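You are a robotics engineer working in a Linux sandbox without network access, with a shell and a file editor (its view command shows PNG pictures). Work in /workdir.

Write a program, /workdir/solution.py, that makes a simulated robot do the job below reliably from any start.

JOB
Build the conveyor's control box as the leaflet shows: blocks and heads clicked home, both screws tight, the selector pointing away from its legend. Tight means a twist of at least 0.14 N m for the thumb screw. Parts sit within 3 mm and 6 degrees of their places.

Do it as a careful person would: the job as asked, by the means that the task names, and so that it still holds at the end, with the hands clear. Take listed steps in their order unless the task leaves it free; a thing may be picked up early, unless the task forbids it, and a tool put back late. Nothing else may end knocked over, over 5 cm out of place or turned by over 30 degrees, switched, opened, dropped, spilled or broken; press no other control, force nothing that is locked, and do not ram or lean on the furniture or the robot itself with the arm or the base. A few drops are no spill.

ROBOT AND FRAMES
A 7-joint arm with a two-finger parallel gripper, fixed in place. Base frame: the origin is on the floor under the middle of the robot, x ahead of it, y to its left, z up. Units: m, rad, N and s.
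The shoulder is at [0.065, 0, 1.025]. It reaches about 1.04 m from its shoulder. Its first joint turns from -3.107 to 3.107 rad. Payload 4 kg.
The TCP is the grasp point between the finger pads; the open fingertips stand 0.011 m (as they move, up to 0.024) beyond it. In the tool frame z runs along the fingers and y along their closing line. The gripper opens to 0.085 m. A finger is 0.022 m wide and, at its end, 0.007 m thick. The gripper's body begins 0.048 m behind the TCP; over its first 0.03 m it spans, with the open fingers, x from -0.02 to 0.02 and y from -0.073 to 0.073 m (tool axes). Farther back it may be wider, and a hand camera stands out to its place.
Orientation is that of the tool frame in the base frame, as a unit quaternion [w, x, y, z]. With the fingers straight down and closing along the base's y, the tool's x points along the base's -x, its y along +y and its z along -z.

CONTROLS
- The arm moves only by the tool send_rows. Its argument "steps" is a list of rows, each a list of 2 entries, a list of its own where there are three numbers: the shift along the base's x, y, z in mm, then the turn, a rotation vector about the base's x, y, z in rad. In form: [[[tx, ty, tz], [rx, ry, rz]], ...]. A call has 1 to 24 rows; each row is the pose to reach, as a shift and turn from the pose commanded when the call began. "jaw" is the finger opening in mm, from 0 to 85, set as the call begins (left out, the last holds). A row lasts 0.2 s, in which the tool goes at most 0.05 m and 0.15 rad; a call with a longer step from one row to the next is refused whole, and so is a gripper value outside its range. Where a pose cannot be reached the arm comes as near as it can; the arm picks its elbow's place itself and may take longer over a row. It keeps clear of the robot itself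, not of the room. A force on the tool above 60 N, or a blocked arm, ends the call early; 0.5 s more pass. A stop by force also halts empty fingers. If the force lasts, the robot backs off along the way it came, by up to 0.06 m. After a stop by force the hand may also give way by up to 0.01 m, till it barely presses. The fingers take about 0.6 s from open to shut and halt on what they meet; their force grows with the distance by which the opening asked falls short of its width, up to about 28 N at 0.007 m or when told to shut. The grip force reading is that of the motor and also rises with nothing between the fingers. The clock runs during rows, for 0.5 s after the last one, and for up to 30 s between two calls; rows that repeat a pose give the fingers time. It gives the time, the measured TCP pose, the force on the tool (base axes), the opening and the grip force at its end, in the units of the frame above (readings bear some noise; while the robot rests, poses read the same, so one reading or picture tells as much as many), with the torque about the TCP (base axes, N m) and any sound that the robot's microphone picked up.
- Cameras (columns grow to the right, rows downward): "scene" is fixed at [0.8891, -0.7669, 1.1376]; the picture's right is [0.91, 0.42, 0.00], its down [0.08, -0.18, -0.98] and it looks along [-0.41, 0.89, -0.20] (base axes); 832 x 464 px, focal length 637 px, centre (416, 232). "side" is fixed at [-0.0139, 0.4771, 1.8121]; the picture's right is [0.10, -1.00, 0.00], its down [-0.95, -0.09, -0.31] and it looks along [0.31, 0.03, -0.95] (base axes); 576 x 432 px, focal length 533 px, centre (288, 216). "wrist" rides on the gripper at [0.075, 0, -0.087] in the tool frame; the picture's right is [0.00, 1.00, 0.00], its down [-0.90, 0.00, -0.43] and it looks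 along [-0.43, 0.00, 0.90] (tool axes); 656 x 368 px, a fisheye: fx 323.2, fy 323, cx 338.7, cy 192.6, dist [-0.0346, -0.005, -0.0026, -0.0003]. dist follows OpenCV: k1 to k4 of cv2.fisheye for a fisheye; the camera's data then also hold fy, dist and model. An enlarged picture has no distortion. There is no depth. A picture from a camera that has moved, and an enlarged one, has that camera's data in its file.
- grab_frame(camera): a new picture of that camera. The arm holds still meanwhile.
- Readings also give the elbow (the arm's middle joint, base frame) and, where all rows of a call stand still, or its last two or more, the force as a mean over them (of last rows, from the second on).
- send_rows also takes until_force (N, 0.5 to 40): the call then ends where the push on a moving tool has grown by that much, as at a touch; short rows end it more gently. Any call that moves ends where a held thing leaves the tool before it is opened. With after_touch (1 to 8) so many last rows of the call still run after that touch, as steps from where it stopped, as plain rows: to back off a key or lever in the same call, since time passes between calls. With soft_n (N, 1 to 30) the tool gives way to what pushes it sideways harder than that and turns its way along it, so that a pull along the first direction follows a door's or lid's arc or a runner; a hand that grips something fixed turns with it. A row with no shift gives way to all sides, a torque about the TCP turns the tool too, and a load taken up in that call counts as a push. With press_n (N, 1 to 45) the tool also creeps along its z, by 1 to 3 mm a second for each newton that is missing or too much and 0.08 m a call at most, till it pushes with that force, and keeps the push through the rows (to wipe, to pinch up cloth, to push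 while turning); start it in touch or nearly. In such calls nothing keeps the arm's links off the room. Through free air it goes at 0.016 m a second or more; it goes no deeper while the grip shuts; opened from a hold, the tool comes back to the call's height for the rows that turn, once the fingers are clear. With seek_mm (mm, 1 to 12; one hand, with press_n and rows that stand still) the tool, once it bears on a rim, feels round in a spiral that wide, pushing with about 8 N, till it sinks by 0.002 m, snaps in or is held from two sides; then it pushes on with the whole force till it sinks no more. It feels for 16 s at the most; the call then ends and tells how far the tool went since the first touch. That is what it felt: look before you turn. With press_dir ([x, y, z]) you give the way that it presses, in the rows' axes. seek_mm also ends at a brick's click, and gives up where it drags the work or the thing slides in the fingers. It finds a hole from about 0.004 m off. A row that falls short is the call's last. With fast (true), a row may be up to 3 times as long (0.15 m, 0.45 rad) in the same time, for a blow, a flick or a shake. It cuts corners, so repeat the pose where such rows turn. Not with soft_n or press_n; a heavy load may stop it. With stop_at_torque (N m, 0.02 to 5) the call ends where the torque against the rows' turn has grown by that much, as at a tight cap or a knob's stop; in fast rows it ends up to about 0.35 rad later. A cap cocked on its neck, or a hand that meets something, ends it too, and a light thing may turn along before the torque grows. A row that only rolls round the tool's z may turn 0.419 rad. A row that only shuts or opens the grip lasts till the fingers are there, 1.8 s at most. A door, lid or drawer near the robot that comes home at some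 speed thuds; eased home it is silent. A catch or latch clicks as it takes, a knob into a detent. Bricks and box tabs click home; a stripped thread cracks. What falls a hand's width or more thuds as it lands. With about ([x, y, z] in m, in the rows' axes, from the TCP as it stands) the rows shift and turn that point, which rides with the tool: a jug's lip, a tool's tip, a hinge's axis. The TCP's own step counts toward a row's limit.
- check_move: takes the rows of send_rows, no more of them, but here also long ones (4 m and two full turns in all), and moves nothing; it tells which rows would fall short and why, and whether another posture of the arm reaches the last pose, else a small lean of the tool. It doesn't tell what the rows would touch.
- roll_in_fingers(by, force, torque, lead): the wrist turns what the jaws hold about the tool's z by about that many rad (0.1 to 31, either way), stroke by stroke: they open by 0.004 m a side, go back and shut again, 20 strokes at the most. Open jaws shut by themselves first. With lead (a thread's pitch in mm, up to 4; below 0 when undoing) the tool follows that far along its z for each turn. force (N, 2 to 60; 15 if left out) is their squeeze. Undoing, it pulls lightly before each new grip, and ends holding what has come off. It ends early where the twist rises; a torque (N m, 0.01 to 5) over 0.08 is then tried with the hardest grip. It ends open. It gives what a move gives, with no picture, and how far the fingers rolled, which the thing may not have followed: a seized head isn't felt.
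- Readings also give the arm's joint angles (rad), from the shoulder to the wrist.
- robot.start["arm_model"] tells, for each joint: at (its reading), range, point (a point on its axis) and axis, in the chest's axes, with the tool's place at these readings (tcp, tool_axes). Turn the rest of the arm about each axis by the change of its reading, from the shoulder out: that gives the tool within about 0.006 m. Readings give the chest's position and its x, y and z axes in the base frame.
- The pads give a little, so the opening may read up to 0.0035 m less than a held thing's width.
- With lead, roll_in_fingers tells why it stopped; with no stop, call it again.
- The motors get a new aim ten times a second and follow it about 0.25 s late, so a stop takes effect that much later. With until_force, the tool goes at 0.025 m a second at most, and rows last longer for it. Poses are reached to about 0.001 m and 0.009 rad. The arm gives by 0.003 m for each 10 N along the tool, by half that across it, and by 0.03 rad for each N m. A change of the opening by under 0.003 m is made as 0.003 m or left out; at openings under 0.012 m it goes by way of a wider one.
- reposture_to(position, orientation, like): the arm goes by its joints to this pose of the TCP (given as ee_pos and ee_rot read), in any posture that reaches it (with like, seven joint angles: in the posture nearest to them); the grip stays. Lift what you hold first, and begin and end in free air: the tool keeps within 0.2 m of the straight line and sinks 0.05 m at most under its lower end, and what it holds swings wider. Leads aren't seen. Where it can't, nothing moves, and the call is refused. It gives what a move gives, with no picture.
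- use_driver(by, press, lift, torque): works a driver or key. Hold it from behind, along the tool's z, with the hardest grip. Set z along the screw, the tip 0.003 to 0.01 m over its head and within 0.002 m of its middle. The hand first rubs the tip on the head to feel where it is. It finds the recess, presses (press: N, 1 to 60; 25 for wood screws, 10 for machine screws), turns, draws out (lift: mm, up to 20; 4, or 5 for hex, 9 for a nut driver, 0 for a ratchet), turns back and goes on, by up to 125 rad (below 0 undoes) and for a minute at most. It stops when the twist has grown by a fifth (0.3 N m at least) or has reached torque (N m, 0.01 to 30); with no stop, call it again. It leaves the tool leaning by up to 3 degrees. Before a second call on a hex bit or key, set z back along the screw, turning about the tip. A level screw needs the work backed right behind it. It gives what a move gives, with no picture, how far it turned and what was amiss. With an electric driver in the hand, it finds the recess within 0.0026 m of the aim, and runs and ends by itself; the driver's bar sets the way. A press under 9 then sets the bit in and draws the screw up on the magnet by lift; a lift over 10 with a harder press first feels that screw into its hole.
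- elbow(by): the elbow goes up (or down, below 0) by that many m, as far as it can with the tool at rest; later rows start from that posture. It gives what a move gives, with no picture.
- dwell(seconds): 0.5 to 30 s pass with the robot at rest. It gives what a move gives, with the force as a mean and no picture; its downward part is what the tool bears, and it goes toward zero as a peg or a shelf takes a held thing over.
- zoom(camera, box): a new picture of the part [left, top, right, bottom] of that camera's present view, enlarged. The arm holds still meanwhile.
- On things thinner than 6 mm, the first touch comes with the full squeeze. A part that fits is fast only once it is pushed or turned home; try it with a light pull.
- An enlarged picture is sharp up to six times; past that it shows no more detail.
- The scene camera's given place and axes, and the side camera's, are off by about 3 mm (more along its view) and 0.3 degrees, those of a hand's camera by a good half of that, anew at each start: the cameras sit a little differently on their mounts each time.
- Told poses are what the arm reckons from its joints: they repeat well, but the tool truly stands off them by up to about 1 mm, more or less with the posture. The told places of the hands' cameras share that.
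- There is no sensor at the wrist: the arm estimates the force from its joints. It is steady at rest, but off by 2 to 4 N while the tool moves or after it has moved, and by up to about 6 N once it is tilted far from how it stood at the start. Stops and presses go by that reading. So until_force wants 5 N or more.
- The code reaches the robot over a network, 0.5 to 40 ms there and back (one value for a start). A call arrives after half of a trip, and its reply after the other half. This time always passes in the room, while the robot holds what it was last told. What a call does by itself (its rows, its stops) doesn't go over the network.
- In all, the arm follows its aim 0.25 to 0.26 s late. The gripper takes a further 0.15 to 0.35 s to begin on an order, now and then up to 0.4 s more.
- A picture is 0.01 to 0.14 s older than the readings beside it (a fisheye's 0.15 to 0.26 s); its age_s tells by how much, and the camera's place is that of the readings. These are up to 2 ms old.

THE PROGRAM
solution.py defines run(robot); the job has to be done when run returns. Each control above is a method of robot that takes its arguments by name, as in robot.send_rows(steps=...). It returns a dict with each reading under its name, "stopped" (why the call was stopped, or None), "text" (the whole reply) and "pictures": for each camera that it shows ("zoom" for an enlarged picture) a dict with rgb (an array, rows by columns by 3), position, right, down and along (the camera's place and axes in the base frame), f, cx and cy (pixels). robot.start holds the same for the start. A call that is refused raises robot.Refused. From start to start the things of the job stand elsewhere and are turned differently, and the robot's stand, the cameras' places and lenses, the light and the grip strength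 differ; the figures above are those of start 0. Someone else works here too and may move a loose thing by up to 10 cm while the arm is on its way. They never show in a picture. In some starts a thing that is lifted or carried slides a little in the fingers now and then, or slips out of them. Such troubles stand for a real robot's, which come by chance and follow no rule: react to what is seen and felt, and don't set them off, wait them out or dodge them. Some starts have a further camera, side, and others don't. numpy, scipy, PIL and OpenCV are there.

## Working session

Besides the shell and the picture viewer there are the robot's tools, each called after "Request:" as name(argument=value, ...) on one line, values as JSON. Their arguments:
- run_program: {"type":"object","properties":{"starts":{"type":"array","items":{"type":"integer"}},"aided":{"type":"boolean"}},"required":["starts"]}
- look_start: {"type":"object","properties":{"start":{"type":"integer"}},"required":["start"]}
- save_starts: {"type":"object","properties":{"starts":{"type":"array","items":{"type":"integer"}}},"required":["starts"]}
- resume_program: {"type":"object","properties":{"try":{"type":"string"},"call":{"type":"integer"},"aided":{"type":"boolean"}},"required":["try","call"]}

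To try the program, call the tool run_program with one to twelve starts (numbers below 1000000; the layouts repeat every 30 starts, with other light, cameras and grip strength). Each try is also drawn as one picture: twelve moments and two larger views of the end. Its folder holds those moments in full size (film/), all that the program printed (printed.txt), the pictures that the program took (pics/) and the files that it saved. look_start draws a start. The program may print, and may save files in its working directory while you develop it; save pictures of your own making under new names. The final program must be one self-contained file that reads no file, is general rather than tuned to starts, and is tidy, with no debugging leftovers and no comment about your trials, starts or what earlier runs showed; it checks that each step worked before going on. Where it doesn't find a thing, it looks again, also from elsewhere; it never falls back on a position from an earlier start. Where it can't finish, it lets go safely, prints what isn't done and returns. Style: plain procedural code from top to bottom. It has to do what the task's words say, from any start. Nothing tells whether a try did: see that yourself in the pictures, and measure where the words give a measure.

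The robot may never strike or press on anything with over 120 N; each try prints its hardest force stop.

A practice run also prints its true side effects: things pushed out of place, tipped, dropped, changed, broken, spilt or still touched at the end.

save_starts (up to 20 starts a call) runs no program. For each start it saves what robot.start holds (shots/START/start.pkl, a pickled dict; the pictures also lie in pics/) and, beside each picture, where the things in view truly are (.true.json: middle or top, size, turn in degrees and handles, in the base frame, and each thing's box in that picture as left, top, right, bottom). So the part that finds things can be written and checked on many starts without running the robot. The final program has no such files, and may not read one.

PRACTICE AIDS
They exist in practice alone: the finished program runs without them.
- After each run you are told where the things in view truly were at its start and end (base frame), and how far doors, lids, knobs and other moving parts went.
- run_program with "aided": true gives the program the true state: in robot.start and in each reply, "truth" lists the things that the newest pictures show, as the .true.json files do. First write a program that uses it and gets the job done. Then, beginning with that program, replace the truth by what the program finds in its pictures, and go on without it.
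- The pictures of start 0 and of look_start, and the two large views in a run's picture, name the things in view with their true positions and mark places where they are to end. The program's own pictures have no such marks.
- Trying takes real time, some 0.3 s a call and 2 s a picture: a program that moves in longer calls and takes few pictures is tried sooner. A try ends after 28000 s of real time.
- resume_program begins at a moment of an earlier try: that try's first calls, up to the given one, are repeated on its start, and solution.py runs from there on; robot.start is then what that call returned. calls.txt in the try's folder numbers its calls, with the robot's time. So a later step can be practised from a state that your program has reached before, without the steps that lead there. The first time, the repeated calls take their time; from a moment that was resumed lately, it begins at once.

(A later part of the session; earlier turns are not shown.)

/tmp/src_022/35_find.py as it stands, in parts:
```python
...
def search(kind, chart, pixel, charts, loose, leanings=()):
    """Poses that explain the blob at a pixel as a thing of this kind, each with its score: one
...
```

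```bash
cd /workdir && python3 dev/build.py final && cat src/40_arm.py src/45_move.py src/60_plan.py dev/hooks.py
```

```text
# ---------------------------------------------------------------- the arm

STILL = [[0, 0, 0], [0, 0, 0]]


class Mishap(Exception):
    """A step went otherwise than planned and has to be begun again."""


def call(control, **arguments):
    """Uses one of the robot's controls and keeps its readings."""
    try:
        reply = getattr(state['robot'], control)(**arguments)
    except state['robot'].Refused as refusal:
        raise Mishap(f'{control} was refused: {refusal}')
    trace(control, arguments, reply)  #dev
    if 'ee_pos' in reply:
        state.update(reading=reply, aim=None)
    state['snaps'] += any(line.startswith('heard') and 'snap' in line
                          for line in reply['text'].splitlines())
    return reply


def tool():
    w, x, y, z = state['reading']['ee_rot']
    return pose(Rotation.from_quat([x, y, z, w]).as_matrix(), state['reading']['ee_pos'])


def gap():
    return state['reading']['finger_gap']


def joints():
    return state['reading']['joint angles']


def wrist_of(T):
    return T[:3, 3] - HAND_LENGTH * T[:3, 2]


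def lean_of(T):
    return swing(-Z, T[:3, 2])


def roll_of(T):
    """The last joint's angle, roughly; it is zero with the camera facing away from the robot."""
    level = turn(-lean_of(T)) @ T[:3, 0]
    return wrap(np.arctan2(level[1], level[0]) - bearing(wrist_of(T)))


def tool_pose(position, lean, roll):
    wrist = position + HAND_LENGTH * turn(lean) @ Z
    return pose(turn(lean) @ turn(Z * (bearing(wrist) + roll + np.pi)) @ DOWN, position)


def posture(T):
    """Joint angles for a tool pose with the elbow above the line from shoulder to wrist."""
    arm, heading = wrist_of(T) - SHOULDER, bearing(wrist_of(T))
    span = np.clip(length(arm), 0.2, UPPER_ARM + FOREARM - 1e-4)
    bend = np.arccos((span ** 2 - UPPER_ARM ** 2 - FOREARM ** 2) / (2 * UPPER_ARM * FOREARM))
    lift = angle_between(Z, arm) - np.arcsin(FOREARM * np.sin(bend) / span)
    local = (turn(Z * heading) @ turn(Y * (lift + bend))).T @ T[:3, :3]
    spin, nod = np.arctan2(local[1, 2], local[0, 2]), angle_between(Z, local[:, 2])
    last = (turn(Z * spin) @ turn(Y * nod)).T @ local[:, 0]
    return np.array([heading, lift, 0, bend, -spin, nod, np.arctan2(last[1], -last[0])])


def overhang(T):
    """How far the hand stands out over the table's far edge and left end, where the walls are."""
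    table, half = state['table']
    beyond = carry(inverse(table) @ T, HAND_CORNERS)[:, :2].max(0) - half - 0.005
    return table[:3, :2] @ np.maximum(beyond, 0)


def reachable(T, span=0.722):
    """Whether the arm reaches a pose with the elbow up, the wrist bent down, no joint at an end
    and the hand off the walls."""
    if not 0.27 < length(wrist_of(T) - SHOULDER) < span or span_of(wrist_of(T)) < 0.14:
        return False
    roll, (spin, nod, last) = roll_of(T), posture(T)[4:]
    return (nod < 1.97 and np.sin(nod) * np.cos(spin) > 0.15
            and max(abs(roll), abs(roll + wrap(last - roll))) < 2.95 and not overhang(T).any())


def drawn_in(T, span=0.722):
    """The pose moved level as far as it takes to come within reach and off the walls."""
    wrist = wrist_of(T)
    most = np.sqrt(max(span ** 2 - (wrist[2] - SHOULDER[2]) ** 2, 0.01))
    T = shifted(T, -outward(wrist) * max(0, span_of(wrist) - most))
    return shifted(T, -overhang(T))


def follow(path, rest=0, **options):
    """Sends poses as rows, with some rows at rest at the end; returns the last reply. The rows
    count from between the last aim and the measured pose, which takes out half of its error."""
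    path = list(path) + [path[-1]] * rest
    origin = tool() if state['aim'] is None else straight(state['aim'], tool())(0.5)
    for first in range(0, len(path), 24):
        rows = [[((T[:3, 3] - origin[:3, 3]) / MM).tolist(),
                 turn_of(T[:3, :3] @ origin[:3, :3].T).tolist()] for T in path[first:first + 24]]
        reply = call('send_rows', steps=rows, **options)
        if reply['stopped']:
            return reply
        origin = path[first:first + 24][-1]
    if (apart(origin, tool()) < (2 * MM, 0.02)).all():
        state['aim'] = origin
    return reply


def paced(curve, step=0.04, angle=0.13):
    """Poses along curve(0..1), one for each row, with a gentle start and end."""
    fine = np.linspace(0, 1, 25)
    poses = [curve(s) for s in fine]
    cost = [max(length(b[:3, 3] - a[:3, 3]) / step,
                length(turn_of(b[:3, :3] @ a[:3, :3].T)) / angle, 1e-6)
            for a, b in zip(poses, poses[1:])]
    run = np.r_[0, np.cumsum(cost)]
    rows = np.ones(int(np.ceil(run[-1] + (run[-1] > 0.5))))
    rows[[0, -1]] = 0.5
    return [curve(s) for s in np.interp(np.cumsum(rows) / rows.sum() * run[-1], run, fine)]


def straight(a, b):
    rotation = turn_of(b[:3, :3] @ a[:3, :3].T)
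    return lambda s: pose(turn(rotation * s) @ a[:3, :3], a[:3, 3] + s * (b[:3, 3] - a[:3, 3]))


def sweep(a, b):
    """A line between two poses that skirts the robot and keeps the last joint inside its range."""
    rolls = np.array([roll_of(a), roll_of(b)])
    if abs(rolls[0]) > 2.6 and rolls[0] * joints()[6] < 0:
        rolls[0] -= 2 * np.pi * np.sign(rolls[0])
    leans = [turn(-Z * bearing(T[:3, 3])) @ lean_of(T) for T in (a, b)]
    least = min(span_of(a[:3, 3]), span_of(b[:3, 3]), 0.4)

    def curve(s):
        point, lean, roll = (one + s * (two - one) for one, two in ((a[:3, 3], b[:3, 3]), leans, rolls))
        return tool_pose(point + outward(point) * max(0, least - span_of(point)),
                         turn(Z * bearing(point)) @ lean, roll)
    return curve


def apart(a, b):
    """The distance and the angle between two poses."""
    return np.array([length(a[:3, 3] - b[:3, 3]), length(turn_of(a[:3, :3] @ b[:3, :3].T))])


def move(path, rest=1, **options):
    """Follows poses through free air."""
    reply = follow(path, rest, **options)
    if reply['stopped']:
        raise Mishap(reply['stopped'])


def settle(T, tolerance=0.45 * MM):
    """Goes the short way to a pose, and again till the readings agree with it."""
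    for _ in range(4):
        if (apart(tool(), T) < (tolerance, 0.008)).all():
            break
        move(paced(straight(tool(), T), 0.02, 0.08))


def rise(height):
    """Goes straight up, as far as the arm reaches, till the TCP is that high over the table."""
    top = drawn_in(shifted(tool(), Z * max(0, state['z'] + height - tool()[2, 3])))
    follow(paced(straight(tool(), top), 0.025), 1)


def reposture(T):
    x, y, z, w = Rotation.from_matrix(T[:3, :3]).as_quat().tolist()
    call('reposture_to', position=T[:3, 3].tolist(), orientation=[w, x, y, z],
         like=posture(T).tolist())


def aimed(eye, target, side):
    """The tool pose that has the camera at eye, the target clear of the fingers and y near side."""
    sight = unit(target - eye)
    y = unit(side - (side @ sight) * sight)
    R = np.stack([np.cross(y, sight), y, sight], 1) @ turn(Y * 0.27)
    return pose(R, eye - R @ state['mount'][:3, 3])


def hand_view(picture):
    view = view_of(picture)
    view.update(camera=view['told'] @ state['mount_error'], tool=tool(), gap=gap())
    return view


def glance():
    return hand_view(call('grab_frame', camera='wrist')['pictures']['wrist'])


def close_up(points):
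    """An enlarged picture of the part of the hand camera's view that holds the points."""
    lens = dict(state['lens'], camera=tool() @ state['mount'] @ state['mount_error'])
    pixels, size = project(lens, points), np.array(lens['rgb'].shape[1::-1])
    half = np.clip(np.ptp(pixels, axis=0).max() / 2, 60, size.min() / 2 - 1)
    middle = np.clip((pixels.min(0) + pixels.max(0)) / 2, half, size - half)
    corners = np.r_[middle - half, middle + half].astype(int).tolist()
    return hand_view(call('zoom', camera='wrist', box=corners)['pictures']['zoom'])



# ---------------------------------------------------------------- moving among the things

SPARE = 8 * MM  # The hand's body and camera keep this much more distance than its fingers.


def things_but(*skip):
    return [thing for thing in state['things'] if not any(thing is other for other in skip)]


def cloud_of(things):
    """Points on the surfaces of some things, but for those that are likely mere reflections."""
    return np.vstack([np.zeros((0, 3))] + [carry(thing['T'], SHAPES[thing['kind']]['cloud'])
                                           for thing in things if not thing.get('doubtful')])


def screens_of(things, point):
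    """The solids and poses of the things that may stand in front of a point."""
    return [(SHAPES[thing['kind']]['solids'], thing['T']) for thing in things
            if length(middle_of(thing) - point) < SHAPES[thing['kind']]['radius'] + 0.14]


def bottom_of(kind, T):
    return carry(T, SHAPES[kind]['corners'])[:, 2].min()


def hand_bottom(T, opening):
    """The height of the hand's lowest point."""
    corners = np.vstack([solid['corners'] for solid in hand_solids(round(opening, 3))])
    return min(carry(T, corners)[:, 2].min(), carry(T, REST_CORNERS)[:, 2].min() - SPARE)


def hand_room(T, opening, cloud):
    """The distance from the hand to the nearest of some points, up to 0.03."""
    local = carry(inverse(T), cloud)
    local = local[(length(local[:, :2]) < 0.14) & (local[:, 2] < 0.055)]
    near = local[(np.abs(local[:, 0]) < 0.05) & (local[:, 2] > -0.13)]
    return min(distance(hand_solids(round(opening, 3)), near).min(initial=0.03),
               distance(HAND_REST, local[local[:, 2] < -0.04]).min(initial=1) - SPARE)


def thing_room(kind, T, cloud):
    """The distance from a thing to the nearest of some points, up to 0.03."""
    model, local = SHAPES[kind], carry(inverse(T), cloud)
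    near = local[length(local - model['middle']) < model['radius'] + 0.03]
    return distance(model['solids'], near).min(initial=0.03)


def passes(T, opening, cloud, floor):
    """Whether the hand, and what it holds, is well clear of the things and above a height."""
    held = state['held']
    if held and (bottom_of(held['kind'], T @ held['H']) < floor
                 or thing_room(held['kind'], T @ held['H'], cloud) < 0.01):
        return False
    return hand_bottom(T, opening) > floor and hand_room(T, opening, cloud) > 0.01


def go(legs, opening):
    """Follows curves at their paces, then brings the elbow back up if it has sagged."""
    path = [T for curve, step in legs for T in paced(curve, step) + [curve(1)]]
    move(path, 0, **({} if opening is None else {'jaw': opening / MM}))
    if abs(joints()[2]) > 0.6:
        note('elbow', np.array(joints()), state['reading']['elbow'])  #dev
        call('elbow', by=0.3)


def travel(goal, opening=None):
    """Goes up as far as the things on the way demand, across and down to a pose."""
    start, cloud, width = tool(), cloud_of(state['things']), max(gap(), opening or 0)
    curve, height = sweep(start, goal), state['z']
    floor = state['z'] + (0.07 if (apart(start, goal) > (0.03, 0.4)).any() else 0)

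    def lifted(s):
        T = curve(s)
        return drawn_in(shifted(T, Z * max(0, height - T[2, 3])), 0.726)

    def piece(first, last):
        return lambda s: lifted(first + s * (last - first))
    for s in np.linspace(0, 1, 2 * len(paced(curve)) + 1):
        while height < state['z'] + 0.4 and not passes(lifted(s), width, cloud, floor):
            height += 0.005
    cuts = np.linspace(0, 1, 2 + int(length(lean_of(goal) - lean_of(start)) / 0.65))
    stages = [[(piece(first, last), 0.04)] for first, last in zip(cuts, cuts[1:])]
    stages[0].insert(0, (straight(start, lifted(0)), 0.025))
    stages[-1].append((straight(lifted(1), goal), 0.025))
    for legs in stages:
        go(legs, opening)
    if (apart(tool(), goal) > (0.004, 0.04)).any() or joints()[5] < 0 or abs(joints()[4]) > 2:
        note('travel fell short', apart(tool(), goal), joints())  #dev
        rise(max(height - state['z'], 0.22))
        reposture(drawn_in(shifted(goal, Z * max(0, tool()[2, 3] - goal[2, 3]))))
        move(paced(straight(tool(), goal), 0.025))
    if (apart(tool(), goal) > (0.004, 0.04)).any():
        raise Mishap('the arm fell short of its goal')


# ---------------------------------------------------------------- choosing grasps and places

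APPROACH = 0.045
LEANS = np.unique(np.outer((-1, 1), np.radians([0, 4, 9, 14, 20, 27, 34, 41, 47, 53, 59, 65])))
# How wide the fingers may open for a grasp: the cost, the spare width, the room that they need.
OPENINGS = (0, 0.014, 3 * MM), (1.2, 0.007, 0.3 * MM)
PAD = np.stack(np.meshgrid(np.arange(-10, 11, 2), [0], -0.4 - np.arange(30)), -1).reshape(-1, 3) * MM


def pad_area(kind, H, width):
    """How many square mm of the less covered finger pad lie on a held thing."""
    pads = [carry(inverse(H), PAD + (0, side * (width / 2 - MM), tip_depth(width))) for side in (-1, 1)]
    return min(2 * (distance(SHAPES[kind]['solids'], pad) < 0).sum() for pad in pads)


def lean_cost(T):
    lean = length(lean_of(T))
    return 0.7 * lean + 2 * lean ** 2


def roll_cost(T):
    return 0.02 * abs(roll_of(T)) ** 3


def is_propped(kind, T):
    """Whether a plate lies so that the fingertips can pass its lower face."""
    return kind.endswith('plate') and carry(T, SHAPES[kind]['corners'])[:, 2].max() > state['z'] + 7 * MM


def tool_frames(T, line):
    """Turns of the tool that close along a line of a thing, from upright to leaning far."""
    for y in np.outer((-1, 1), T[:3, :3] @ line):
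        if abs(y[2]) < 0.65:
            down = -T[:3, 2] if T[2, 2] > 0.6 else unit(y * y[2] - Z)
            for lean in LEANS:
                z = turn(y * lean) @ down
                yield np.stack([np.cross(y, z), y, z], 1)


def grasp_options(kind, T):
    """The grasps on a thing that the arm can reach and that clear the table, cheapest first."""
    options, bottom, grips = [], bottom_of(kind, T), SHAPES[kind]['grips']
    floor = bottom if abs(bottom - state['z']) < 2 * MM else state['z']
    sinks = np.array([0, 2, 4.5] if is_propped(kind, T) else [0]) * MM
    for rank, (at, line, width) in enumerate(grips):
        dislike = 0.6 * rank * (len(grips) == 2) + 2 * state['vary'] * DICE.uniform()
        tips = np.c_[CUBE[:4, 1:] * (0.011, width / 2 + 0.007), np.full(4, tip_depth(width))]
        for R, sink in product(tool_frames(T, line), sinks):
            G = pose(R, carry(T, at)) @ pose(p=Z * (5 * MM - tip_depth(width)))
            lowest = carry(inverse(T) @ G, tips)[:, 2].min()
            G = shifted(G, T[:3, 2] * (max(0, 0.5 * MM - lowest) - sink))
            G = shifted(G, Z * max(0, floor + 0.5 * MM - hand_bottom(G, width)))
            if not (reachable(G) and reachable(G @ pose(p=-Z * APPROACH))):
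                continue
            for lift in np.array([0, 1, 3, 6]) * MM:
                H = inverse(shifted(G, Z * lift)) @ T
                area = pad_area(kind, H, width)
                if area > 5:
                    cost = dislike + lean_cost(G) + roll_cost(G) + 20 / area + 50 * lift
                    cost += 400 * carry(inverse(H), tips)[:, 2].mean() * (len(sinks) > 1)
                    options += [dict(cost=cost + extra, H=H, width=width, opening=width + spare,
                                     at=at, line=T[:3, :3].T @ R[:, 1], margin=margin)
                                for extra, spare, margin in OPENINGS]
    return sorted(options, key=lambda option: option['cost'])


def can_take(option, T, cloud):
    if 'clear' not in option:
        G = T @ inverse(option['H'])
        option['clear'] = all(hand_room(G @ pose(p=-Z * back), option['opening'], cloud) > option['margin']
                              for back in np.linspace(0, APPROACH, 4))
    return option['clear']


def can_put(option, goal, cloud, hover):
    """Whether the hand can lower a thing to a pose, let go and draw back."""
    G = shifted(goal @ inverse(option['H']), Z * 0.8 * MM)
    poses = [G, shifted(G, Z * hover / 2), shifted(G, Z * hover), G @ pose(p=-Z * APPROACH)]
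    return (all(map(reachable, poses)) and hand_bottom(G, option['width']) > state['z']
            and all(hand_room(T, option['width'] + 0.008, cloud) > 0.7 * MM for T in poses))


def seat_for(kind, option, seat, cloud):
    """The cost and the pose in the base's frame with which a grasp seats a part, or None."""
    count, best, choices = SHAPES[kind]['turns'] or 12, None, []
    for k in range(count):
        local = pose(turn(Z * 2 * np.pi * k / count), seat)
        G = state['base']['T'] @ local @ inverse(option['H'])
        choices.append((lean_cost(G) + roll_cost(G), local, G))
    for cost, local, G in sorted(choices, key=lambda choice: choice[0]):
        if best and cost > best[0] - 0.05:
            break
        cost += max(0, 1 - hand_room(G, option['width'] + 0.008, cloud) / 0.005)
        if (not best or cost < best[0]) and can_put(option, state['base']['T'] @ local, cloud,
                                                    entry_of(kind) + HOVER):
            best = cost, local
    return best


def free_spots(kind, T, cloud):
    """Places on the table within easy reach, those that are free and near a pose first."""
    table, half = state['table']
    inset = half - 0.03 - min(SHAPES[kind]['radius'], 0.04)
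    spots = carry(table, [(x, y, 0) for x in ticks(inset[0], 0.04) for y in ticks(inset[1], 0.04)])
    free = cKDTree(cloud[:, :2]).query(spots[:, :2])[0]
    cost = (length((spots - T[:3, 3])[:, :2]) + 12 * np.maximum(0, 0.085 - free)
            + 8 * np.maximum(0, np.abs(span_of(spots) - 0.51) - 0.09))
    return spots[np.argsort(cost)[:30 if is_large(kind) else 10]]


def laid(kind, R, spot):
    return pose(R, lowered(kind, R[None], spot[None], np.zeros(1))[0])


def next_rests(kind, T, G):
    """Turns in which a thing may be set down: extra cost, the turn at release and at rest. A plate
    that lies upside down is stood on its edge so that it topples the right way up."""
    tilt, R = swing(T[:3, 2], Z), T[:3, :3]
    if kind != 'screw':
        upright = turn(tilt) @ R
        yield 0, upright, upright
        if length(tilt) > 1:
            yield 0.8, turn(tilt - 0.17 * unit(tilt)) @ R, upright
    if length(tilt) > 2.6:
        angles = (1.85, np.pi) if kind.endswith('plate') else (np.pi / 2, np.pi / 2)
        for side in (-1, 1):
            yield 3, *(turn(G[:3, 1] * side * angle) @ R for angle in angles)
    yield 12, R, R


def near(cloud, T):
    return cloud[length(cloud - T[:3, 3]) < 0.45]


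def direct_ways(kind, T, seat, cloud, options):
    """Grasps that take a part and put it on its seat, each with the part's pose there."""
    at_part = np.vstack([near(cloud, T), carry(T, SHAPES[kind]['cloud'])])
    at_base = near(cloud, state['base']['T'])
    for option in options:
        if (angle_between(option['H'][:3, 2], -Z) < (1.15 if kind == 'screw' else 0.27)
                and can_take(option, T, at_part)):
            found = seat_for(kind, option, seat, at_base)
            if found:
                yield dict(option, cost=option['cost'] + found[0], seat=found[1])


def ways_by_table(kind, T, cloud, options, drop):
    """Grasps that take a part and set it down, letting it drop by at most so much, each with its
    pose at release and at rest. A lying part is turned so that its top points away from the robot."""
    at_part = np.vstack([near(cloud, T), carry(T, SHAPES[kind]['cloud'])])
    choices, spots = [], free_spots(kind, T, cloud)
    for option in options:
        for extra, R, rest in next_rests(kind, T, T @ inverse(option['H'])):
            G = laid(kind, R, spots[0]) @ inverse(option['H'])
            fall = max(0, state['z'] - hand_bottom(G, option['width']))
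            if fall < drop:
                choices.append((option['cost'] + extra + lean_cost(G) + 200 * fall, option, R, rest, fall))
    for _, option, R, rest, fall in sorted(choices, key=lambda choice: choice[0]):
        if not can_take(option, T, at_part):
            continue
        goals, offered = [], set()
        for (rank, spot), yaw in product(enumerate(spots), np.arange(-5, 7) * np.pi / 6):
            goal = shifted(laid(kind, turn(Z * yaw) @ R, spot), Z * fall)
            after, G = laid(kind, turn(Z * yaw) @ rest, spot), goal @ inverse(option['H'])
            if reachable(G, 0.7):
                cost = rank / len(spots) + roll_cost(G) + 0.05 * abs(yaw)
                cost += (G[:3, 2] @ outward(spot)) ** 2 + 4 * (after[:3, 2] @ outward(spot) - 0.2) ** 2
                goals.append((cost, yaw, goal, after))
        for _, yaw, goal, after in sorted(goals, key=lambda goal: goal[0]):
            if (yaw not in offered and thing_room(kind, goal, cloud) > 0.015
                    and can_put(option, goal, cloud, 0.02)):
                offered.add(yaw)
                yield dict(option, place=goal, after=after)


def plan(kind, T, seat, cloud, depth=2):
    """A grasp on a part, with either its pose on the seat or a place that leads on to that."""
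    options, propped = grasp_options(kind, T), is_propped(kind, T)
    wanted = 0 if propped else 1 if depth < 2 else 8
    ways = list(islice(direct_ways(kind, T, seat, cloud, options), wanted))
    if ways or depth == 0:
        return min(ways, key=lambda way: way['cost'], default=None)
    ways = list(islice(ways_by_table(kind, T, cloud, options, (6 if propped else 2) * MM), 3 * depth))
    for further, way in product(range(depth), ways):
        if plan(kind, way['after'], seat, cloud, further):
            return way
    return ways[0] if ways and depth == 2 else None


def awkward_grasp(thing):
    """For a part that no proper grasp takes: one that comes askew, so that the part turns as the
    fingers shut, and if need be one that may brush other small parts aside."""
    kind, T, options = thing['kind'], thing['T'], []
    for tilt, yaw in product((0, -0.3, 0.3, -0.55, 0.55), (0, -0.3, 0.3, -0.6, 0.6)):
        for across in (X, Y)[:1 + bool(tilt)]:
            aligned = turned_about(T, turn(Z * yaw) @ turn(T[:3, :3] @ across * tilt), middle_of(thing))
            skew = abs(yaw) + abs(tilt)
            options += [dict(option, cost=option['cost'] + 3 * skew, H=option['H'] @ inverse(aligned) @ T,
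                             opening=min(0.085, option['opening'] + 0.025 * skew), slack=0.035 * skew)
                        for option in grasp_options(kind, aligned)]
    options.sort(key=lambda option: option['cost'])
    for things in (state['things'], [thing] + [other for other in state['things'] if is_large(other['kind'])]):
        cloud = near(cloud_of(things), T)
        for option in options:
            if can_take(dict(option), T, cloud):
                return option
    raise Mishap(f'the {kind} cannot be grasped')


# ---- development hooks
import pickle, time, base64, zlib
np.set_printoptions(precision=2, suppress=True, linewidth=200)
LOG = open('log.txt', 'w'); CALLS = open('trace.txt', 'w'); T0 = time.time(); COUNT = [0, 0]; KEPT = []; RESUME = None
def desc(T): return '%s yaw %.1f tilt %.1f' % ((T[:3, 3] * 1000).round(1), np.degrees(np.arctan2(T[1, 0], T[0, 0])), np.degrees(angle_between(Z, T[:3, 2])))
def note(*a):
    print(COUNT[0], *a, file=LOG, flush=True)
    pass
def trace(control, arguments, reply):
    COUNT[0] += 1
    heard = [l for l in reply['text'].splitlines() if l.startswith('heard')]
    print(COUNT[0], control, len(arguments.get('steps', '')), {k: v for k, v in arguments.items() if k != 'steps'}, reply.get('ee_pos'), reply.get('ft_force'), reply.get('finger_gap'), reply.get('joint angles'), heard, reply['stopped'], file=CALLS, flush=True)
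    if [h for h in heard if h != 'heard: snap'] or reply['stopped'] and 'as much as' not in reply['stopped']: note('   >', heard, (reply['stopped'] or '')[:90])
def slim(x):
    if isinstance(x, dict):
        return {k: (cv2.imencode('.jpg', v, [1, 95])[1] if k == 'rgb' else slim(v)) for k, v in x.items() if k not in ('smooth', 'chart')}
    if isinstance(x, (list, tuple)): return [slim(v) for v in x]
    return x
def keep(name, data):
    extra = {k: state.get(k) for k in ('z', 'table', 'left', 'mounted', 'mat colour', 'mount_error')}
    with open('kept.pkl', 'ab') as f: pickle.dump((COUNT[0], name, slim(data), extra), f)
_add = add_to_base
def add_to_base(kind, shift):
    state['mounted'] = state.get('mounted', []) + [(kind, shift)]; _add(kind, shift)
def checkpoint(number, kind):
    note('==== step', number, kind, 'real %.0f s cpu %.0f s clock %s' % (time.time() - T0, time.process_time(), state['reading'].get('clock')))
    s = {k: v for k, v in state.items() if k not in ('robot', 'reading', 'lens', 'charts')}
    with open('checkpoints.pkl', 'ab') as f: pickle.dump((number, COUNT[0], s), f)
def resumed():
    if RESUME is None: return None
    number, COUNT[0], s = pickle.loads(zlib.decompress(base64.b64decode(RESUME)))
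    state.update(s); state['mounted'] = []
    for kind, shift in s.get('mounted', []): add_to_base(kind, shift)
    state['lens'] = view_of(state['robot'].grab_frame(camera='wrist')['pictures']['wrist']); COUNT[0] += 1
    return number
```

```bash
cd /workdir && sed -n 1,200p runs/022_start58/log.txt | cut -c1-190 | sed -n 20,75p; grep -n "pop" runs/022_start58/trace.txt | cut -c1-400
```

```text
73 identify lamp block [  7.9 501.2 740.1] yaw 100.6 tilt 0.0 0.27
73    searched [('lamp block', '[  7.3 504.3 740.4] yaw 100.2 tilt 0.0', 0.81, 666), ('lamp block', '[  7.3 504.3 740.4] yaw -79.8 tilt 0.0', 0.81, 666), ('lamp block', '[ -9.1 501.4 753.5] 
73 seated? [ 242.5 -343.4  -12.2] yaw -125.8 tilt 0.0 rise -12.2 -12.2
73 plan 0.13 width 36/50 lean 0.0 roll 0.07 False
74 elbow [ 1.27  0.84 -0.7   1.58  0.63  0.95 -0.43] [0.1591, 0.294, 1.3089]
76 before grip [-0.17  0.08  0.  ] 0.84
83 gripped 36.0 29.6 [1.5, -0.2, 1.0] [-0.09  0.51 -0.01]
86 in hand [ 1.  -0.4  0. ] [-0.  -2.4  0. ] 0.58 0.58
86 base [-0.05 -0.04] 0.01 0.78 2
88 in hand [0.  0.4 4.5] [-0.  17.5  0. ] 0.58 0.54
88 base [0.16 0.22] -0.04 0.76 2
90 in hand [-1.2 -0.2 -0.6] [ 0.  -6.6 -0. ] 0.64 0.53
90 base [ 0.19 -0.25] 0.04 0.7 2
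93 touch [-0.23  0.6   3.6 ] [2.9, 0.0, 0.5]
94    > ['heard: pop'] 
94 pressed {} [ 3.37  3.5  -2.1 ] [2.3, 0.1, 19.4] 0
95 pressed {'seek_mm': 2} [ 3.27  3.4  -2.4 ] [0.5, -4.1, 9.6] 0
98 in hand [-0.9 -0.1 -0.4] [ 0.  -8.3  0. ] 0.6 0.48
98 base [-0.36  0.06] 0.01 0.66 2
100 in hand [-0.9  0.1 -0. ] [-0.  -1.3  0. ] 0.61 0.61
100 base [ 0.01 -0.1 ] 0.04 0.75 2
105 touch [ 0.49  0.63 -1.86] [1.0, -0.7, 3.9]
106 pressed {} [ 0.69  0.73 -2.46] [-3.7, -5.9, 24.1] 0
107 pressed {'seek_mm': 2} [ 0.59  0.53 -1.96] [0.4, -1.0, 8.1] 0
110 in hand [-0.7 -0.4 -0. ] [ 0.1 -2.   0. ] 0.64 0.64
110 base [-0.08  0.07] -0.04 0.76 2
113 touch [-0.49  0.38 -1.64] [1.0, 0.4, 3.1]
114 pressed {} [-0.29  0.58 -3.24] [-4.1, -6.3, 23.1] 1
118 ==== step 2 green block real 1035 s cpu 175 s clock 331.1
122 identify green block [173.4 356.4 740.9] yaw 131.2 tilt 0.0 0.87
122 seated? [ 207.5 -121.3  -11.7] yaw -94.8 tilt 0.0 rise -11.7 -11.7
122 plan 0.15 width 36/50 lean 0.0 roll 1.03 False
123 elbow [ 0.71  0.65 -0.78  2.04  0.7   0.73  0.35] [0.2559, 0.1599, 1.3609]
125 before grip [-0.12  0.17 -0.  ] 0.84
128 gripped 36.0 30.2 [1.1, -0.3, 1.2] [-0.28 -0.21  0.22]
131 in hand [-1.1  0.2 -0. ] [ 0.  -0.6 -0. ] 0.75 0.75
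131 base [-0.21  0.06] 0.01 0.76 2
136 touch [ 0.07 -0.24  1.13] [1.5, -1.9, -1.1]
137 pressed {} [ 0.27 -0.24 -0.17] [-2.6, -8.5, 23.3] 1
141 ==== step 3 green block real 1090 s cpu 179 s clock 373.2
145 identify green block [215.1 327.9 740.7] yaw -81.4 tilt 0.0 0.86
145 seated? [177.3 -71.5 -11.9] yaw 52.6 tilt 0.0 rise -11.9 -11.9
145 plan 0.13 width 36/50 lean 0.0 roll 0.59 False
146 elbow [ 0.67  0.58 -0.62  2.09  0.56  0.64  0.05] [0.2411, 0.136, 1.3789]
148 before grip [-0.25  0.09 -0.  ] 0.86
153 gripped 36.0 29.6 [1.0, 0.8, 0.5] [0.12 0.23 0.42]
156 in hand [-0.4 -0.5  0. ] [ 0.1 -0.5 -0. ] 0.76 0.76
156 base [-0.17 -0.18] 0.02 0.79 2
158 touch [0.01 0.17 1.14] [2.0, 0.5, -0.3]
159 pressed {} [-0.29  0.17 -0.26] [-3.2, -6.0, 23.0] 1
163 ==== step 4 red block real 1148 s cpu 183 s clock 413.7
167 identify red block [ 82.6 387.9 740.5] yaw -3.4 tilt 0.0 0.91
167 seated? [ 200.2 -208.5  -12.1] yaw 130.6 tilt 0.0 rise -12.1 -12.1
167 plan 0.2 width 36/50 lean 0.0 roll 1.57 False
168 elbow [ 0.83  0.82 -1.06  1.99  0.93  0.92  0.68] [0.271, 0.2192, 1.3159]
170 before grip [-0.2  0.2  0. ] 0.88
94:94 send_rows 8 {'press_dir': [0, 0, -1], 'press_n': 24} [0.4288, 0.4461, 0.7893] [2.3, 0.1, 19.4] 0.036 [0.82, 0.991, -0.11, 1.124, 0.082, 1.166, -0.122] ['heard: pop'] None
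```

```bash
cd /workdir && cat > /tmp/st.py <<'E'
import re,glob,sys,collections,numpy as np
rows=collections.defaultdict(list)
for d in sorted(sum([glob.glob(f'runs/{r}_start*') for r in sys.argv[1:]],[])):
    kind=None; L=open(d+'/log.txt').read().splitlines()
    last=None; hand=[]
    for i,l in enumerate(L):
        m=re.search(r'==== step \d+ (.*?) real',l)
        if m: kind=m.group(1)
        if ' gripped ' in l: hand=[]
        if ' in hand ' in l:
            v=[float(x) for x in re.findall(r'-?\d+\.?\d*',l.split('in hand')[1])]; hand.append(v)
        if ' touch [' in l and 'table' not in l:
            t=[float(x) for x in re.findall(r'-?\d+\.?\d*(?:e-?\d+)?',l.split('touch')[1])][:3]
            ps=[x for x in L[i+1:i+5] if ' pressed ' in x]
            if ps and kind.endswith(('block','head')):
                p=[[float(x) for x in re.findall(r'-?\d+\.?\d*(?:e-?\d+)?',q.split('}')[1])] for q in ps[:2]]
                rows[kind].append((d[5:],l.split()[0],t,p,list(hand)))
for k,v in rows.items():
    ok=[r for r in v if r[3][0][-1]>=1]
    T=np.array([r[2] for r in ok]); P=np.array([r[3][0][:3] for r in ok]); S=np.array([r[4][-1][6] for r in ok])
    print(k,len(v),'ok',len(ok),'touch z',np.percentile(T[:,2],[0,5,50,95,100]).round(1),'end z',np.percentile(P[:,2],[0,5,50,95,100]).round(1),'drift',np.percentile(np.hypot(*(P-T)[:,:2].T),[50,95,100]).round(1),'share',np.percentile(S,[0,5,50]).round(2))
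    for r in v:
        if r[3][0][-1]<1: print('   ',r[0],r[1],'touch',r[2],'press',[(p[:3],p[-1]) for p in r[3]],'hand',[(h[2],h[4],h[6]) for h in r[4]])
E
python3 /tmp/st.py 020 022 | cut -c1-260; grep -n "POCKETS\|BOSSES\|^POSTS" src/10_models.py | head; sed -n 60,150p src/10_models.py
```

```text
green block 72 ok 71 touch z [-1.5 -0.8  0.8  2.7  4.3] end z [-3.9 -2.1 -0.5  0.8  1.1] drift [0.4 0.8 1.4] share [0.   0.2  0.79]
    020_start20 64 touch [0.3, 0.53, 4.32] press [([-0.1, 0.43, 3.82], 0.0), ([-0.6, 0.13, 0.82], 1.0)] hand [(-1.35, 0.59, 1.6)]
lamp block 26 ok 23 touch z [-1.6 -0.9  0.8  2.2  3.4] end z [-3.2 -2.  -0.6  0.2  1. ] drift [0.4 0.7 0.8] share [0.1  0.4  0.72]
    020_start13 86 touch [0.26, -0.19, 1.52] press [([0.06, -0.49, 1.12], 0.0), ([-1.14, -1.19, -2.38], 1.0)] hand [(0.09, 0.61, 0.9)]
    022_start58 93 touch [-0.23, 0.6, 3.6] press [([3.37, 3.5, -2.1], 0.0), ([3.27, 3.4, -2.4], 0.0)] hand [(0.0, -2.4, 0.58), (4.5, 17.5, 0.58), (-0.6, -6.6, 0.64)]
    022_start58 105 touch [0.49, 0.63, -1.86] press [([0.69, 0.73, -2.46], 0.0), ([0.59, 0.53, -1.96], 0.0)] hand [(0.0, -2.4, 0.58), (4.5, 17.5, 0.58), (-0.6, -6.6, 0.64), (-0.4, -8.3, 0.6), (-0.0, -1.3, 0.61)]
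red block 48 ok 48 touch z [-0.1  0.1  0.9  2.4  7.6] end z [-1.9 -1.3 -0.3  0.8  4.2] drift [0.4 0.6 1.3] share [0.   0.2  0.82]
terminal block 24 ok 24 touch z [-3.7 -1.1  1.   2.3  2.7] end z [-5.  -2.4 -0.2  0.9  1.4] drift [0.3 0.7 0.9] share [0.2  0.4  0.79]
button head 26 ok 23 touch z [ 5.4  5.6  6.9  8.8 11.2] end z [-0.9 -0.   0.6  1.3  1.6] drift [0.3 0.7 0.9] share [0.1  0.1  0.76]
    020_start15 559 touch [0.24, 0.1, 9.58] press [([2.74, -2.1, 6.58], 0.0), ([3.14, -4.9, 4.68], 0.0)] hand [(3.14, 0.6, 4.2), (-0.03, 0.57, 0.2)]
    020_start15 567 touch [0.67, 0.37, 7.68] press [([0.77, 0.07, 7.48], 0.0), ([2.77, -2.83, 5.68], 0.0)] hand [(3.14, 0.6, 4.2), (-0.03, 0.57, 0.2), (-0.2, 0.43, 0.5)]
    020_start15 574 touch [-0.18, 0.55, 8.96] press [([0.12, 0.15, 8.66], 0.0), ([4.22, -3.85, 5.56], 0.0)] hand [(3.14, 0.6, 4.2), (-0.03, 0.57, 0.2), (-0.2, 0.43, 0.5), (-1.04, 0.48, 1.5)]
selector head 25 ok 23 touch z [ 3.   3.9  7.7 10.4 11.1] end z [-2.9 -2.7  0.7  2.1  3.4] drift [0.4 0.9 0.9] share [0.1  0.21 0.73]
    020_start12 550 touch [0.22, -0.29, 6.45] press [([0.32, 0.01, 0.75], 0.0), ([0.42, -0.29, 1.05], 0.0)] hand [(3.61, 0.54, 3.8), (0.38, 0.56, 1.8), (-0.57, 0.57, 0.7)]
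    020_start12 558 touch [0.3, -0.49, 4.35] press [([0.3, -0.19, 0.95], 0.0), ([0.3, -0.39, 1.05], 0.0)] hand [(3.61, 0.54, 3.8), (0.38, 0.56, 1.8), (-0.57, 0.57, 0.7), (-0.55, 0.57, 0.7)]
mushroom head 36 ok 22 touch z [ 6.8  7.1  9.4 10.4 13. ] end z [-0.5  0.   0.8  1.4  2. ] drift [0.4 1.4 1.8] share [0.2  0.3  0.82]
    020_start15 655 touch [0.22, -0.89, 10.02] press [([1.32, 0.81, 2.62], 0.0), ([1.12, 0.71, 3.12], 0.0)] hand [(1.65, 0.42, 1.8)]
    020_start16 826 touch [0.64, -0.62, 9.91] press [([1.14, 1.38, 4.11], 0.0), ([0.84, 1.28, 4.11], 0.0)] hand [(3.12, 0.44, 3.1), (0.44, 0.4, 0.7)]
    020_start16 836 touch [0.21, -0.19, 9.21] press [([1.11, 1.01, 3.91], 0.0), ([0.81, 1.11, 4.41], 0.0)] hand [(3.12, 0.44, 3.1), (0.44, 0.4, 0.7), (-0.37, 0.46, 0.9)]
    020_start6 708 touch [0.49, 0.13, 7.81] press [([1.89, 2.03, 4.61], 0.0), ([1.89, 1.93, 5.01], 0.0)] hand [(-0.14, 0.81, 0.3)]
    022_start21 545 touch [0.27, 0.2, 9.54] press [([2.77, 0.4, 4.34], 0.0), ([2.47, 0.5, 4.54], 0.0)] hand [(-0.2, 0.1, 0.8)]
    022_start21 552 touch [0.26, 0.05, 7.89] press [([2.76, 0.25, 4.89], 0.0), ([2.46, 0.35, 5.09], 0.0)] hand [(-0.2, 0.1, 0.8), (-0.2, 0.2, 0.81)]
    022_start22 584 touch [-0.04, -1.03, 7.33] press [([1.96, -0.43, 4.93], 0.0), ([1.96, -0.63, 5.03], 0.0)] hand [(0.1, 0.5, 0.81)]
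    022_start22 594 touch [-0.05, -0.72, 8.06] press [([1.85, -0.12, 4.66], 0.0), ([1.65, -0.22, 4.86], 0.0)] hand [(0.1, 0.5, 0.81), (-0.0, -1.6, 0.82)]
    022_start22 604 touch [-0.27, -1.04, 10.0] press [([1.63, -0.54, 3.6], 0.0), ([1.23, -0.54, 3.7], 0.0)] hand [(0.1, 0.5, 0.81), (-0.0, -1.6, 0.82), (-0.1, -2.4, 0.82), (-0.0, 0.1, 0.83)]
    022_start22 636 touch [0.19, -0.52, 10.07] press [([1.29, 0.18, 4.77], 0.0), ([1.19, 0.18, 5.17], 0.0)] hand [(0.1, 0.3, 0.79)]
    022_start22 645 touch [-0.3, 0.66, 7.26] press [([1.2, 1.06, 4.36], 0.0), ([1.0, 1.16, 4.76], 0.0)] hand [(0.1, 0.3, 0.79), (0.1, -2.8, 0.79), (0.0, -0.0, 0.8)]
    022_start46 608 touch [-0.16, 0.14, 8.89] press [([0.54, 1.34, 3.89], 0.0), ([0.44, 1.14, 4.29], 0.0)] hand [(-0.2, 0.3, 0.81)]
    022_start46 617 touch [-0.29, -0.52, 7.52] press [([0.41, 1.68, 3.92], 0.0), ([0.21, 1.58, 4.42], 0.0)] hand [(-0.2, 0.3, 0.81), (-0.2, -2.2, 0.81)]
    022_start46 627 touch [-0.14, 0.11, 8.99] press [([0.36, 1.21, 1.69], 0.0), ([-0.04, -0.09, 0.29], 1.0)] hand [(-0.2, 0.3, 0.81), (-0.2, -2.2, 0.81), (-0.2, -2.3, 0.81)]
147:POCKETS = [(-59, 'green block'), (-37, 'lamp block'), (-11, 'green block'), (11, 'green block'),
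149:POSTS = (-97, 97)
150:BOSSES = [(-48, 'green plate', 'button head'), (0, 'white plate', 'selector head'),
163:           for x, kind in POCKETS]
167:        + [frame(around(5, x), around(16), 12.4) for x, _ in POCKETS], spacing=2,
173:        + [box(GREY, around(14, x), around(14), (54, 58.2)) for x, _, _ in BOSSES]
174:        + [rod(METAL, 11, (58.2, 58.3), x, sharp=False) for x, _, _ in BOSSES],
175:        [ring(10.9, 58.3, x) for x, _, _ in BOSSES] + [ring(2.8, 53.9, x) for x in POSTS],
    half, points, areas = solid['half'], [], []
    for axis in (2,) if solid['round'] else (0, 1, 2):
        for side in (-1, 1):
            grid = [[side * half[i]] if i == axis else ticks(half[i], step) for i in range(3)]
            face = np.stack(np.meshgrid(*grid), -1).reshape(-1, 3)
            area = 4 * half.prod() / half[axis]
            if solid['round']:
                face, area = face[length(face[:, :2]) < half[0]], area * np.pi / 4
            points.append(face)
            areas.append(np.tile(side * np.eye(3)[axis] * area / len(face), (len(face), 1)))
    if solid['round']:
        angle, z = (a.ravel() for a in np.meshgrid(ticks(np.pi, min(step / half[0], 0.8)),
                                                   ticks(half[2], step)))
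        normal = np.stack([np.cos(angle), np.sin(angle), 0 * z], 1)
        points.append(normal * half[0] + np.outer(z, Z))
        areas.append(normal * 4 * np.pi * half[0] * half[2] / len(z))
    return np.vstack(points) + solid['middle'], np.vstack(areas)


def distance(solids, points):
    """How far each point lies outside the solids (below zero: inside)."""
    result = np.full(len(points), np.inf)
    for solid in solids:
        local = points - solid['middle']
        beyond = np.abs(local) - solid['half']
        if solid['round']:
            beyond = np.stack([length(local[:, :2]) - solid['half'][0], beyond[:, 2]], 1)
        result = np.minimum(result, length(np.maximum(beyond, 0)) + np.minimum(beyond.max(1), 0))
    return result


def skin(solids, step):
    """The outer surface of some solids: points, their areas as normals, their colours."""
    parts = [faces(solid, step) for solid in solids]
    colours = np.concatenate([[s['colour']] * len(part[0]) for s, part in zip(solids, parts)])
    points, areas = (np.vstack(part) for part in zip(*parts))
    outer = distance(solids, points + unit(areas) * 0.5 * MM) > 0
    return points[outer], areas[outer], np.uint8(colours[outer])


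def shape(colours, solids, marks=(), rests=(), turns=1, spacing=1.0, count=1, grips=()):
    """A thing's model: the colours it is found by, its solids, painted marks, the ways it lies
    other than upright (rotation vectors in degrees), how often it repeats in a turn about its z
    (0: it is round), the spacing of its edge points, how many of it there are, and its grips
    (the point between the fingertips, the closing line and the width)."""
    lines = [line for solid in solids for line in solid['lines']] + list(marks)
    samples = [along_line(line, spacing * MM) for line in lines]
    corners = np.vstack([solid['corners'] for solid in solids])
    middle = (corners.min(0) + corners.max(0)) / 2
    points = np.vstack([s[0] for s in samples])
    return dict(colours=colours, solids=solids, corners=corners, middle=middle, turns=turns,
                radius=length(corners - middle).max(), spacing=spacing * MM, count=count,
                lines=lines, points=points, directions=np.vstack([s[1] for s in samples]),
                skin=skin(solids, 3 * spacing * MM),
                cloud=np.vstack([corners, points[::2], skin(solids, (2 * spacing + 1) * MM)[0]]),
                rests=[turn(np.radians(rest)) for rest in [(0, 0, 0)] + list(rests)],
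                grips=[(np.array(at) * MM, line, width * MM) for at, line, width in grips])


def round_grips(z, width):
    return [((0, 0, z), turn(Z * angle) @ X, width) for angle in np.arange(12) * np.pi / 12]


def block_shape(colour, plunger, count):
    solids = [box(colour, around(5.7), around(17.7), (0, 28))]
    solids += [rod(METAL, 3, (28, 28.5), y=y) for y in ((-12, 0, 12), (-12, 12))[plunger]]
    if plunger:
        solids.append(rod(GREY if colour == GREY else DARK, 3, (28, 32.7)))
    rests = [(0, 90, 0), (90, 0, 0)] + [(180, 0, 0)] * (not plunger)
    return shape([colour], solids, rests=rests, turns=2, count=count,
                 grips=[((0, 0, 17), Y, 35.8), ((0, 0, 17), X, 11.8)])


def plate_shape(colour):
    bars = [((-20, 20), (-29, -14.4)), ((-20, 20), (14.4, 18)),
            ((-20, -14.4), around(14.4)), ((14.4, 20), around(14.4))]
    marks = box(colour, around(19.9), (-28.9, 17.9), (0, 3.8))['lines']
    marks += [frame(around(14.4), around(14.4), z) for z in (0, 2.7)]
    return shape([colour], [box(colour, x, y, (0, 3.8), sharp=False) for x, y in bars], marks,
                 spacing=0.9, grips=[((0, -5.5, 5.5), Y, 47), ((0, -5.5, 5.5), X, 40)])


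def head_shape(colours, top, marks, rests, turns=0, grip=(19.5, 32.9)):
    solids = [rod(DARK, 10.5, (0, 13)), rod(METAL, 16.4, (13, 22.4))] + top
    return shape(colours, solids, marks, rests, turns, spacing=1.1, grips=round_grips(*grip))


POCKETS = [(-59, 'green block'), (-37, 'lamp block'), (-11, 'green block'), (11, 'green block'),
           (37, 'red block'), (59, 'red block'), (80, 'terminal block')]
POSTS = (-97, 97)
BOSSES = [(-48, 'green plate', 'button head'), (0, 'white plate', 'selector head'),
```

```bash
cd /workdir && cat > /tmp/st2.py <<'E'
import re,glob,sys,collections,numpy as np
cnt=collections.Counter()
for d in sorted(sum([glob.glob(f'runs/{r}_start*') for r in sys.argv[1:]],[])):
    kind=None; L=open(d+'/log.txt').read().splitlines(); hand=[]
    for i,l in enumerate(L):
        m=re.search(r'==== step \d+ (.*?) real',l)
        if m: kind=m.group(1)
        if ' gripped ' in l: hand=[]
        if ' in hand ' in l:
            v=[float(x) for x in re.findall(r'-?\d+\.?\d*',l.split('in hand')[1])]; hand.append(v)
        if ' touch [' in l and 'table' not in l:
            cnt[len(hand)]+=1
            if len(hand)>=2 or hand and hand[-1][6]<0.55: print(d[5:],l.split()[0],kind,[(h[0],h[2],h[4],h[6]) for h in hand], l.split('touch')[1][:22])
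            hand=[]
print(cnt)
E
python3 /tmp/st2.py 022 | cut -c1-220
```

```text
022_start22 604 mushroom head [(-0.6, -0.1, -2.4, 0.82), (-0.1, -0.0, 0.1, 0.83)]  [-0.27 -1.04 10.  ] [
022_start22 645 mushroom head [(-0.7, 0.1, -2.8, 0.79), (-0.3, 0.0, -0.0, 0.8)]  [-0.3   0.66  7.26] [
022_start22 656 mushroom head [(-0.4, -0.0, -2.3, 0.82), (0.1, 0.0, -0.1, 0.8)]  [ 0.13 -0.17  9.33] [
022_start24 91 lamp block [(-1.3, 0.0, 2.9, 0.64), (-0.1, 0.0, -0.6, 0.65)]  [-0.09 -0.61  0.01] [
022_start24 539 selector head [(-0.1, 0.1, -2.1, 0.68), (-0.3, 0.1, 0.9, 0.69)]  [ 0.14  0.35 10.45] [
022_start27 160 red block [(-0.3, 3.8, -0.4, 0.85), (-0.2, 0.0, 0.1, 0.87)]  [-0.14 -0.39  0.74] [
022_start29 107 green block [(0.1, 0.0, 2.7, 0.75), (-0.5, 0.0, -3.0, 0.76), (0.2, 0.0, 0.2, 0.78)]  [0.19 0.47 0.84] [-0.
022_start29 138 green block [(-1.2, -0.0, 2.4, 0.78), (0.0, 0.0, -2.8, 0.78), (-0.7, -0.0, 0.2, 0.84)]  [0.55 0.01 0.71] [0.1
022_start53 112 green block [(-0.3, 3.2, -1.0, 0.74), (-0.9, 1.6, 0.8, 0.84)]  [-0.03 -0.35  0.48] [
022_start58 93 lamp block [(1.0, 0.0, -2.4, 0.58), (0.0, 4.5, 17.5, 0.58), (-1.2, -0.6, -6.6, 0.64)]  [-0.23  0.6   3.6 ] [
022_start58 105 lamp block [(-0.9, -0.4, -8.3, 0.6), (-0.9, -0.0, -1.3, 0.61)]  [ 0.49  0.63 -1.86] [
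022_start58 212 red block [(-0.3, 4.4, -1.1, 0.77), (-0.3, 0.0, 0.6, 0.8)]  [0.25 0.08 1.2 ] [1.4
022_start58 333 screw [(-2.8, 0.8, -11.2, 0.61), (0.3, -0.1, -0.0, 0.63)]  [0.43 0.31 9.36] [1.8
022_start58 628 selector head [(0.8, 6.8, 1.4, 0.67), (0.1, -0.0, 0.3, 0.69)]  [ 0.41 -0.07  7.9 ] [
Counter({1: 202, 2: 11, 3: 3})
```

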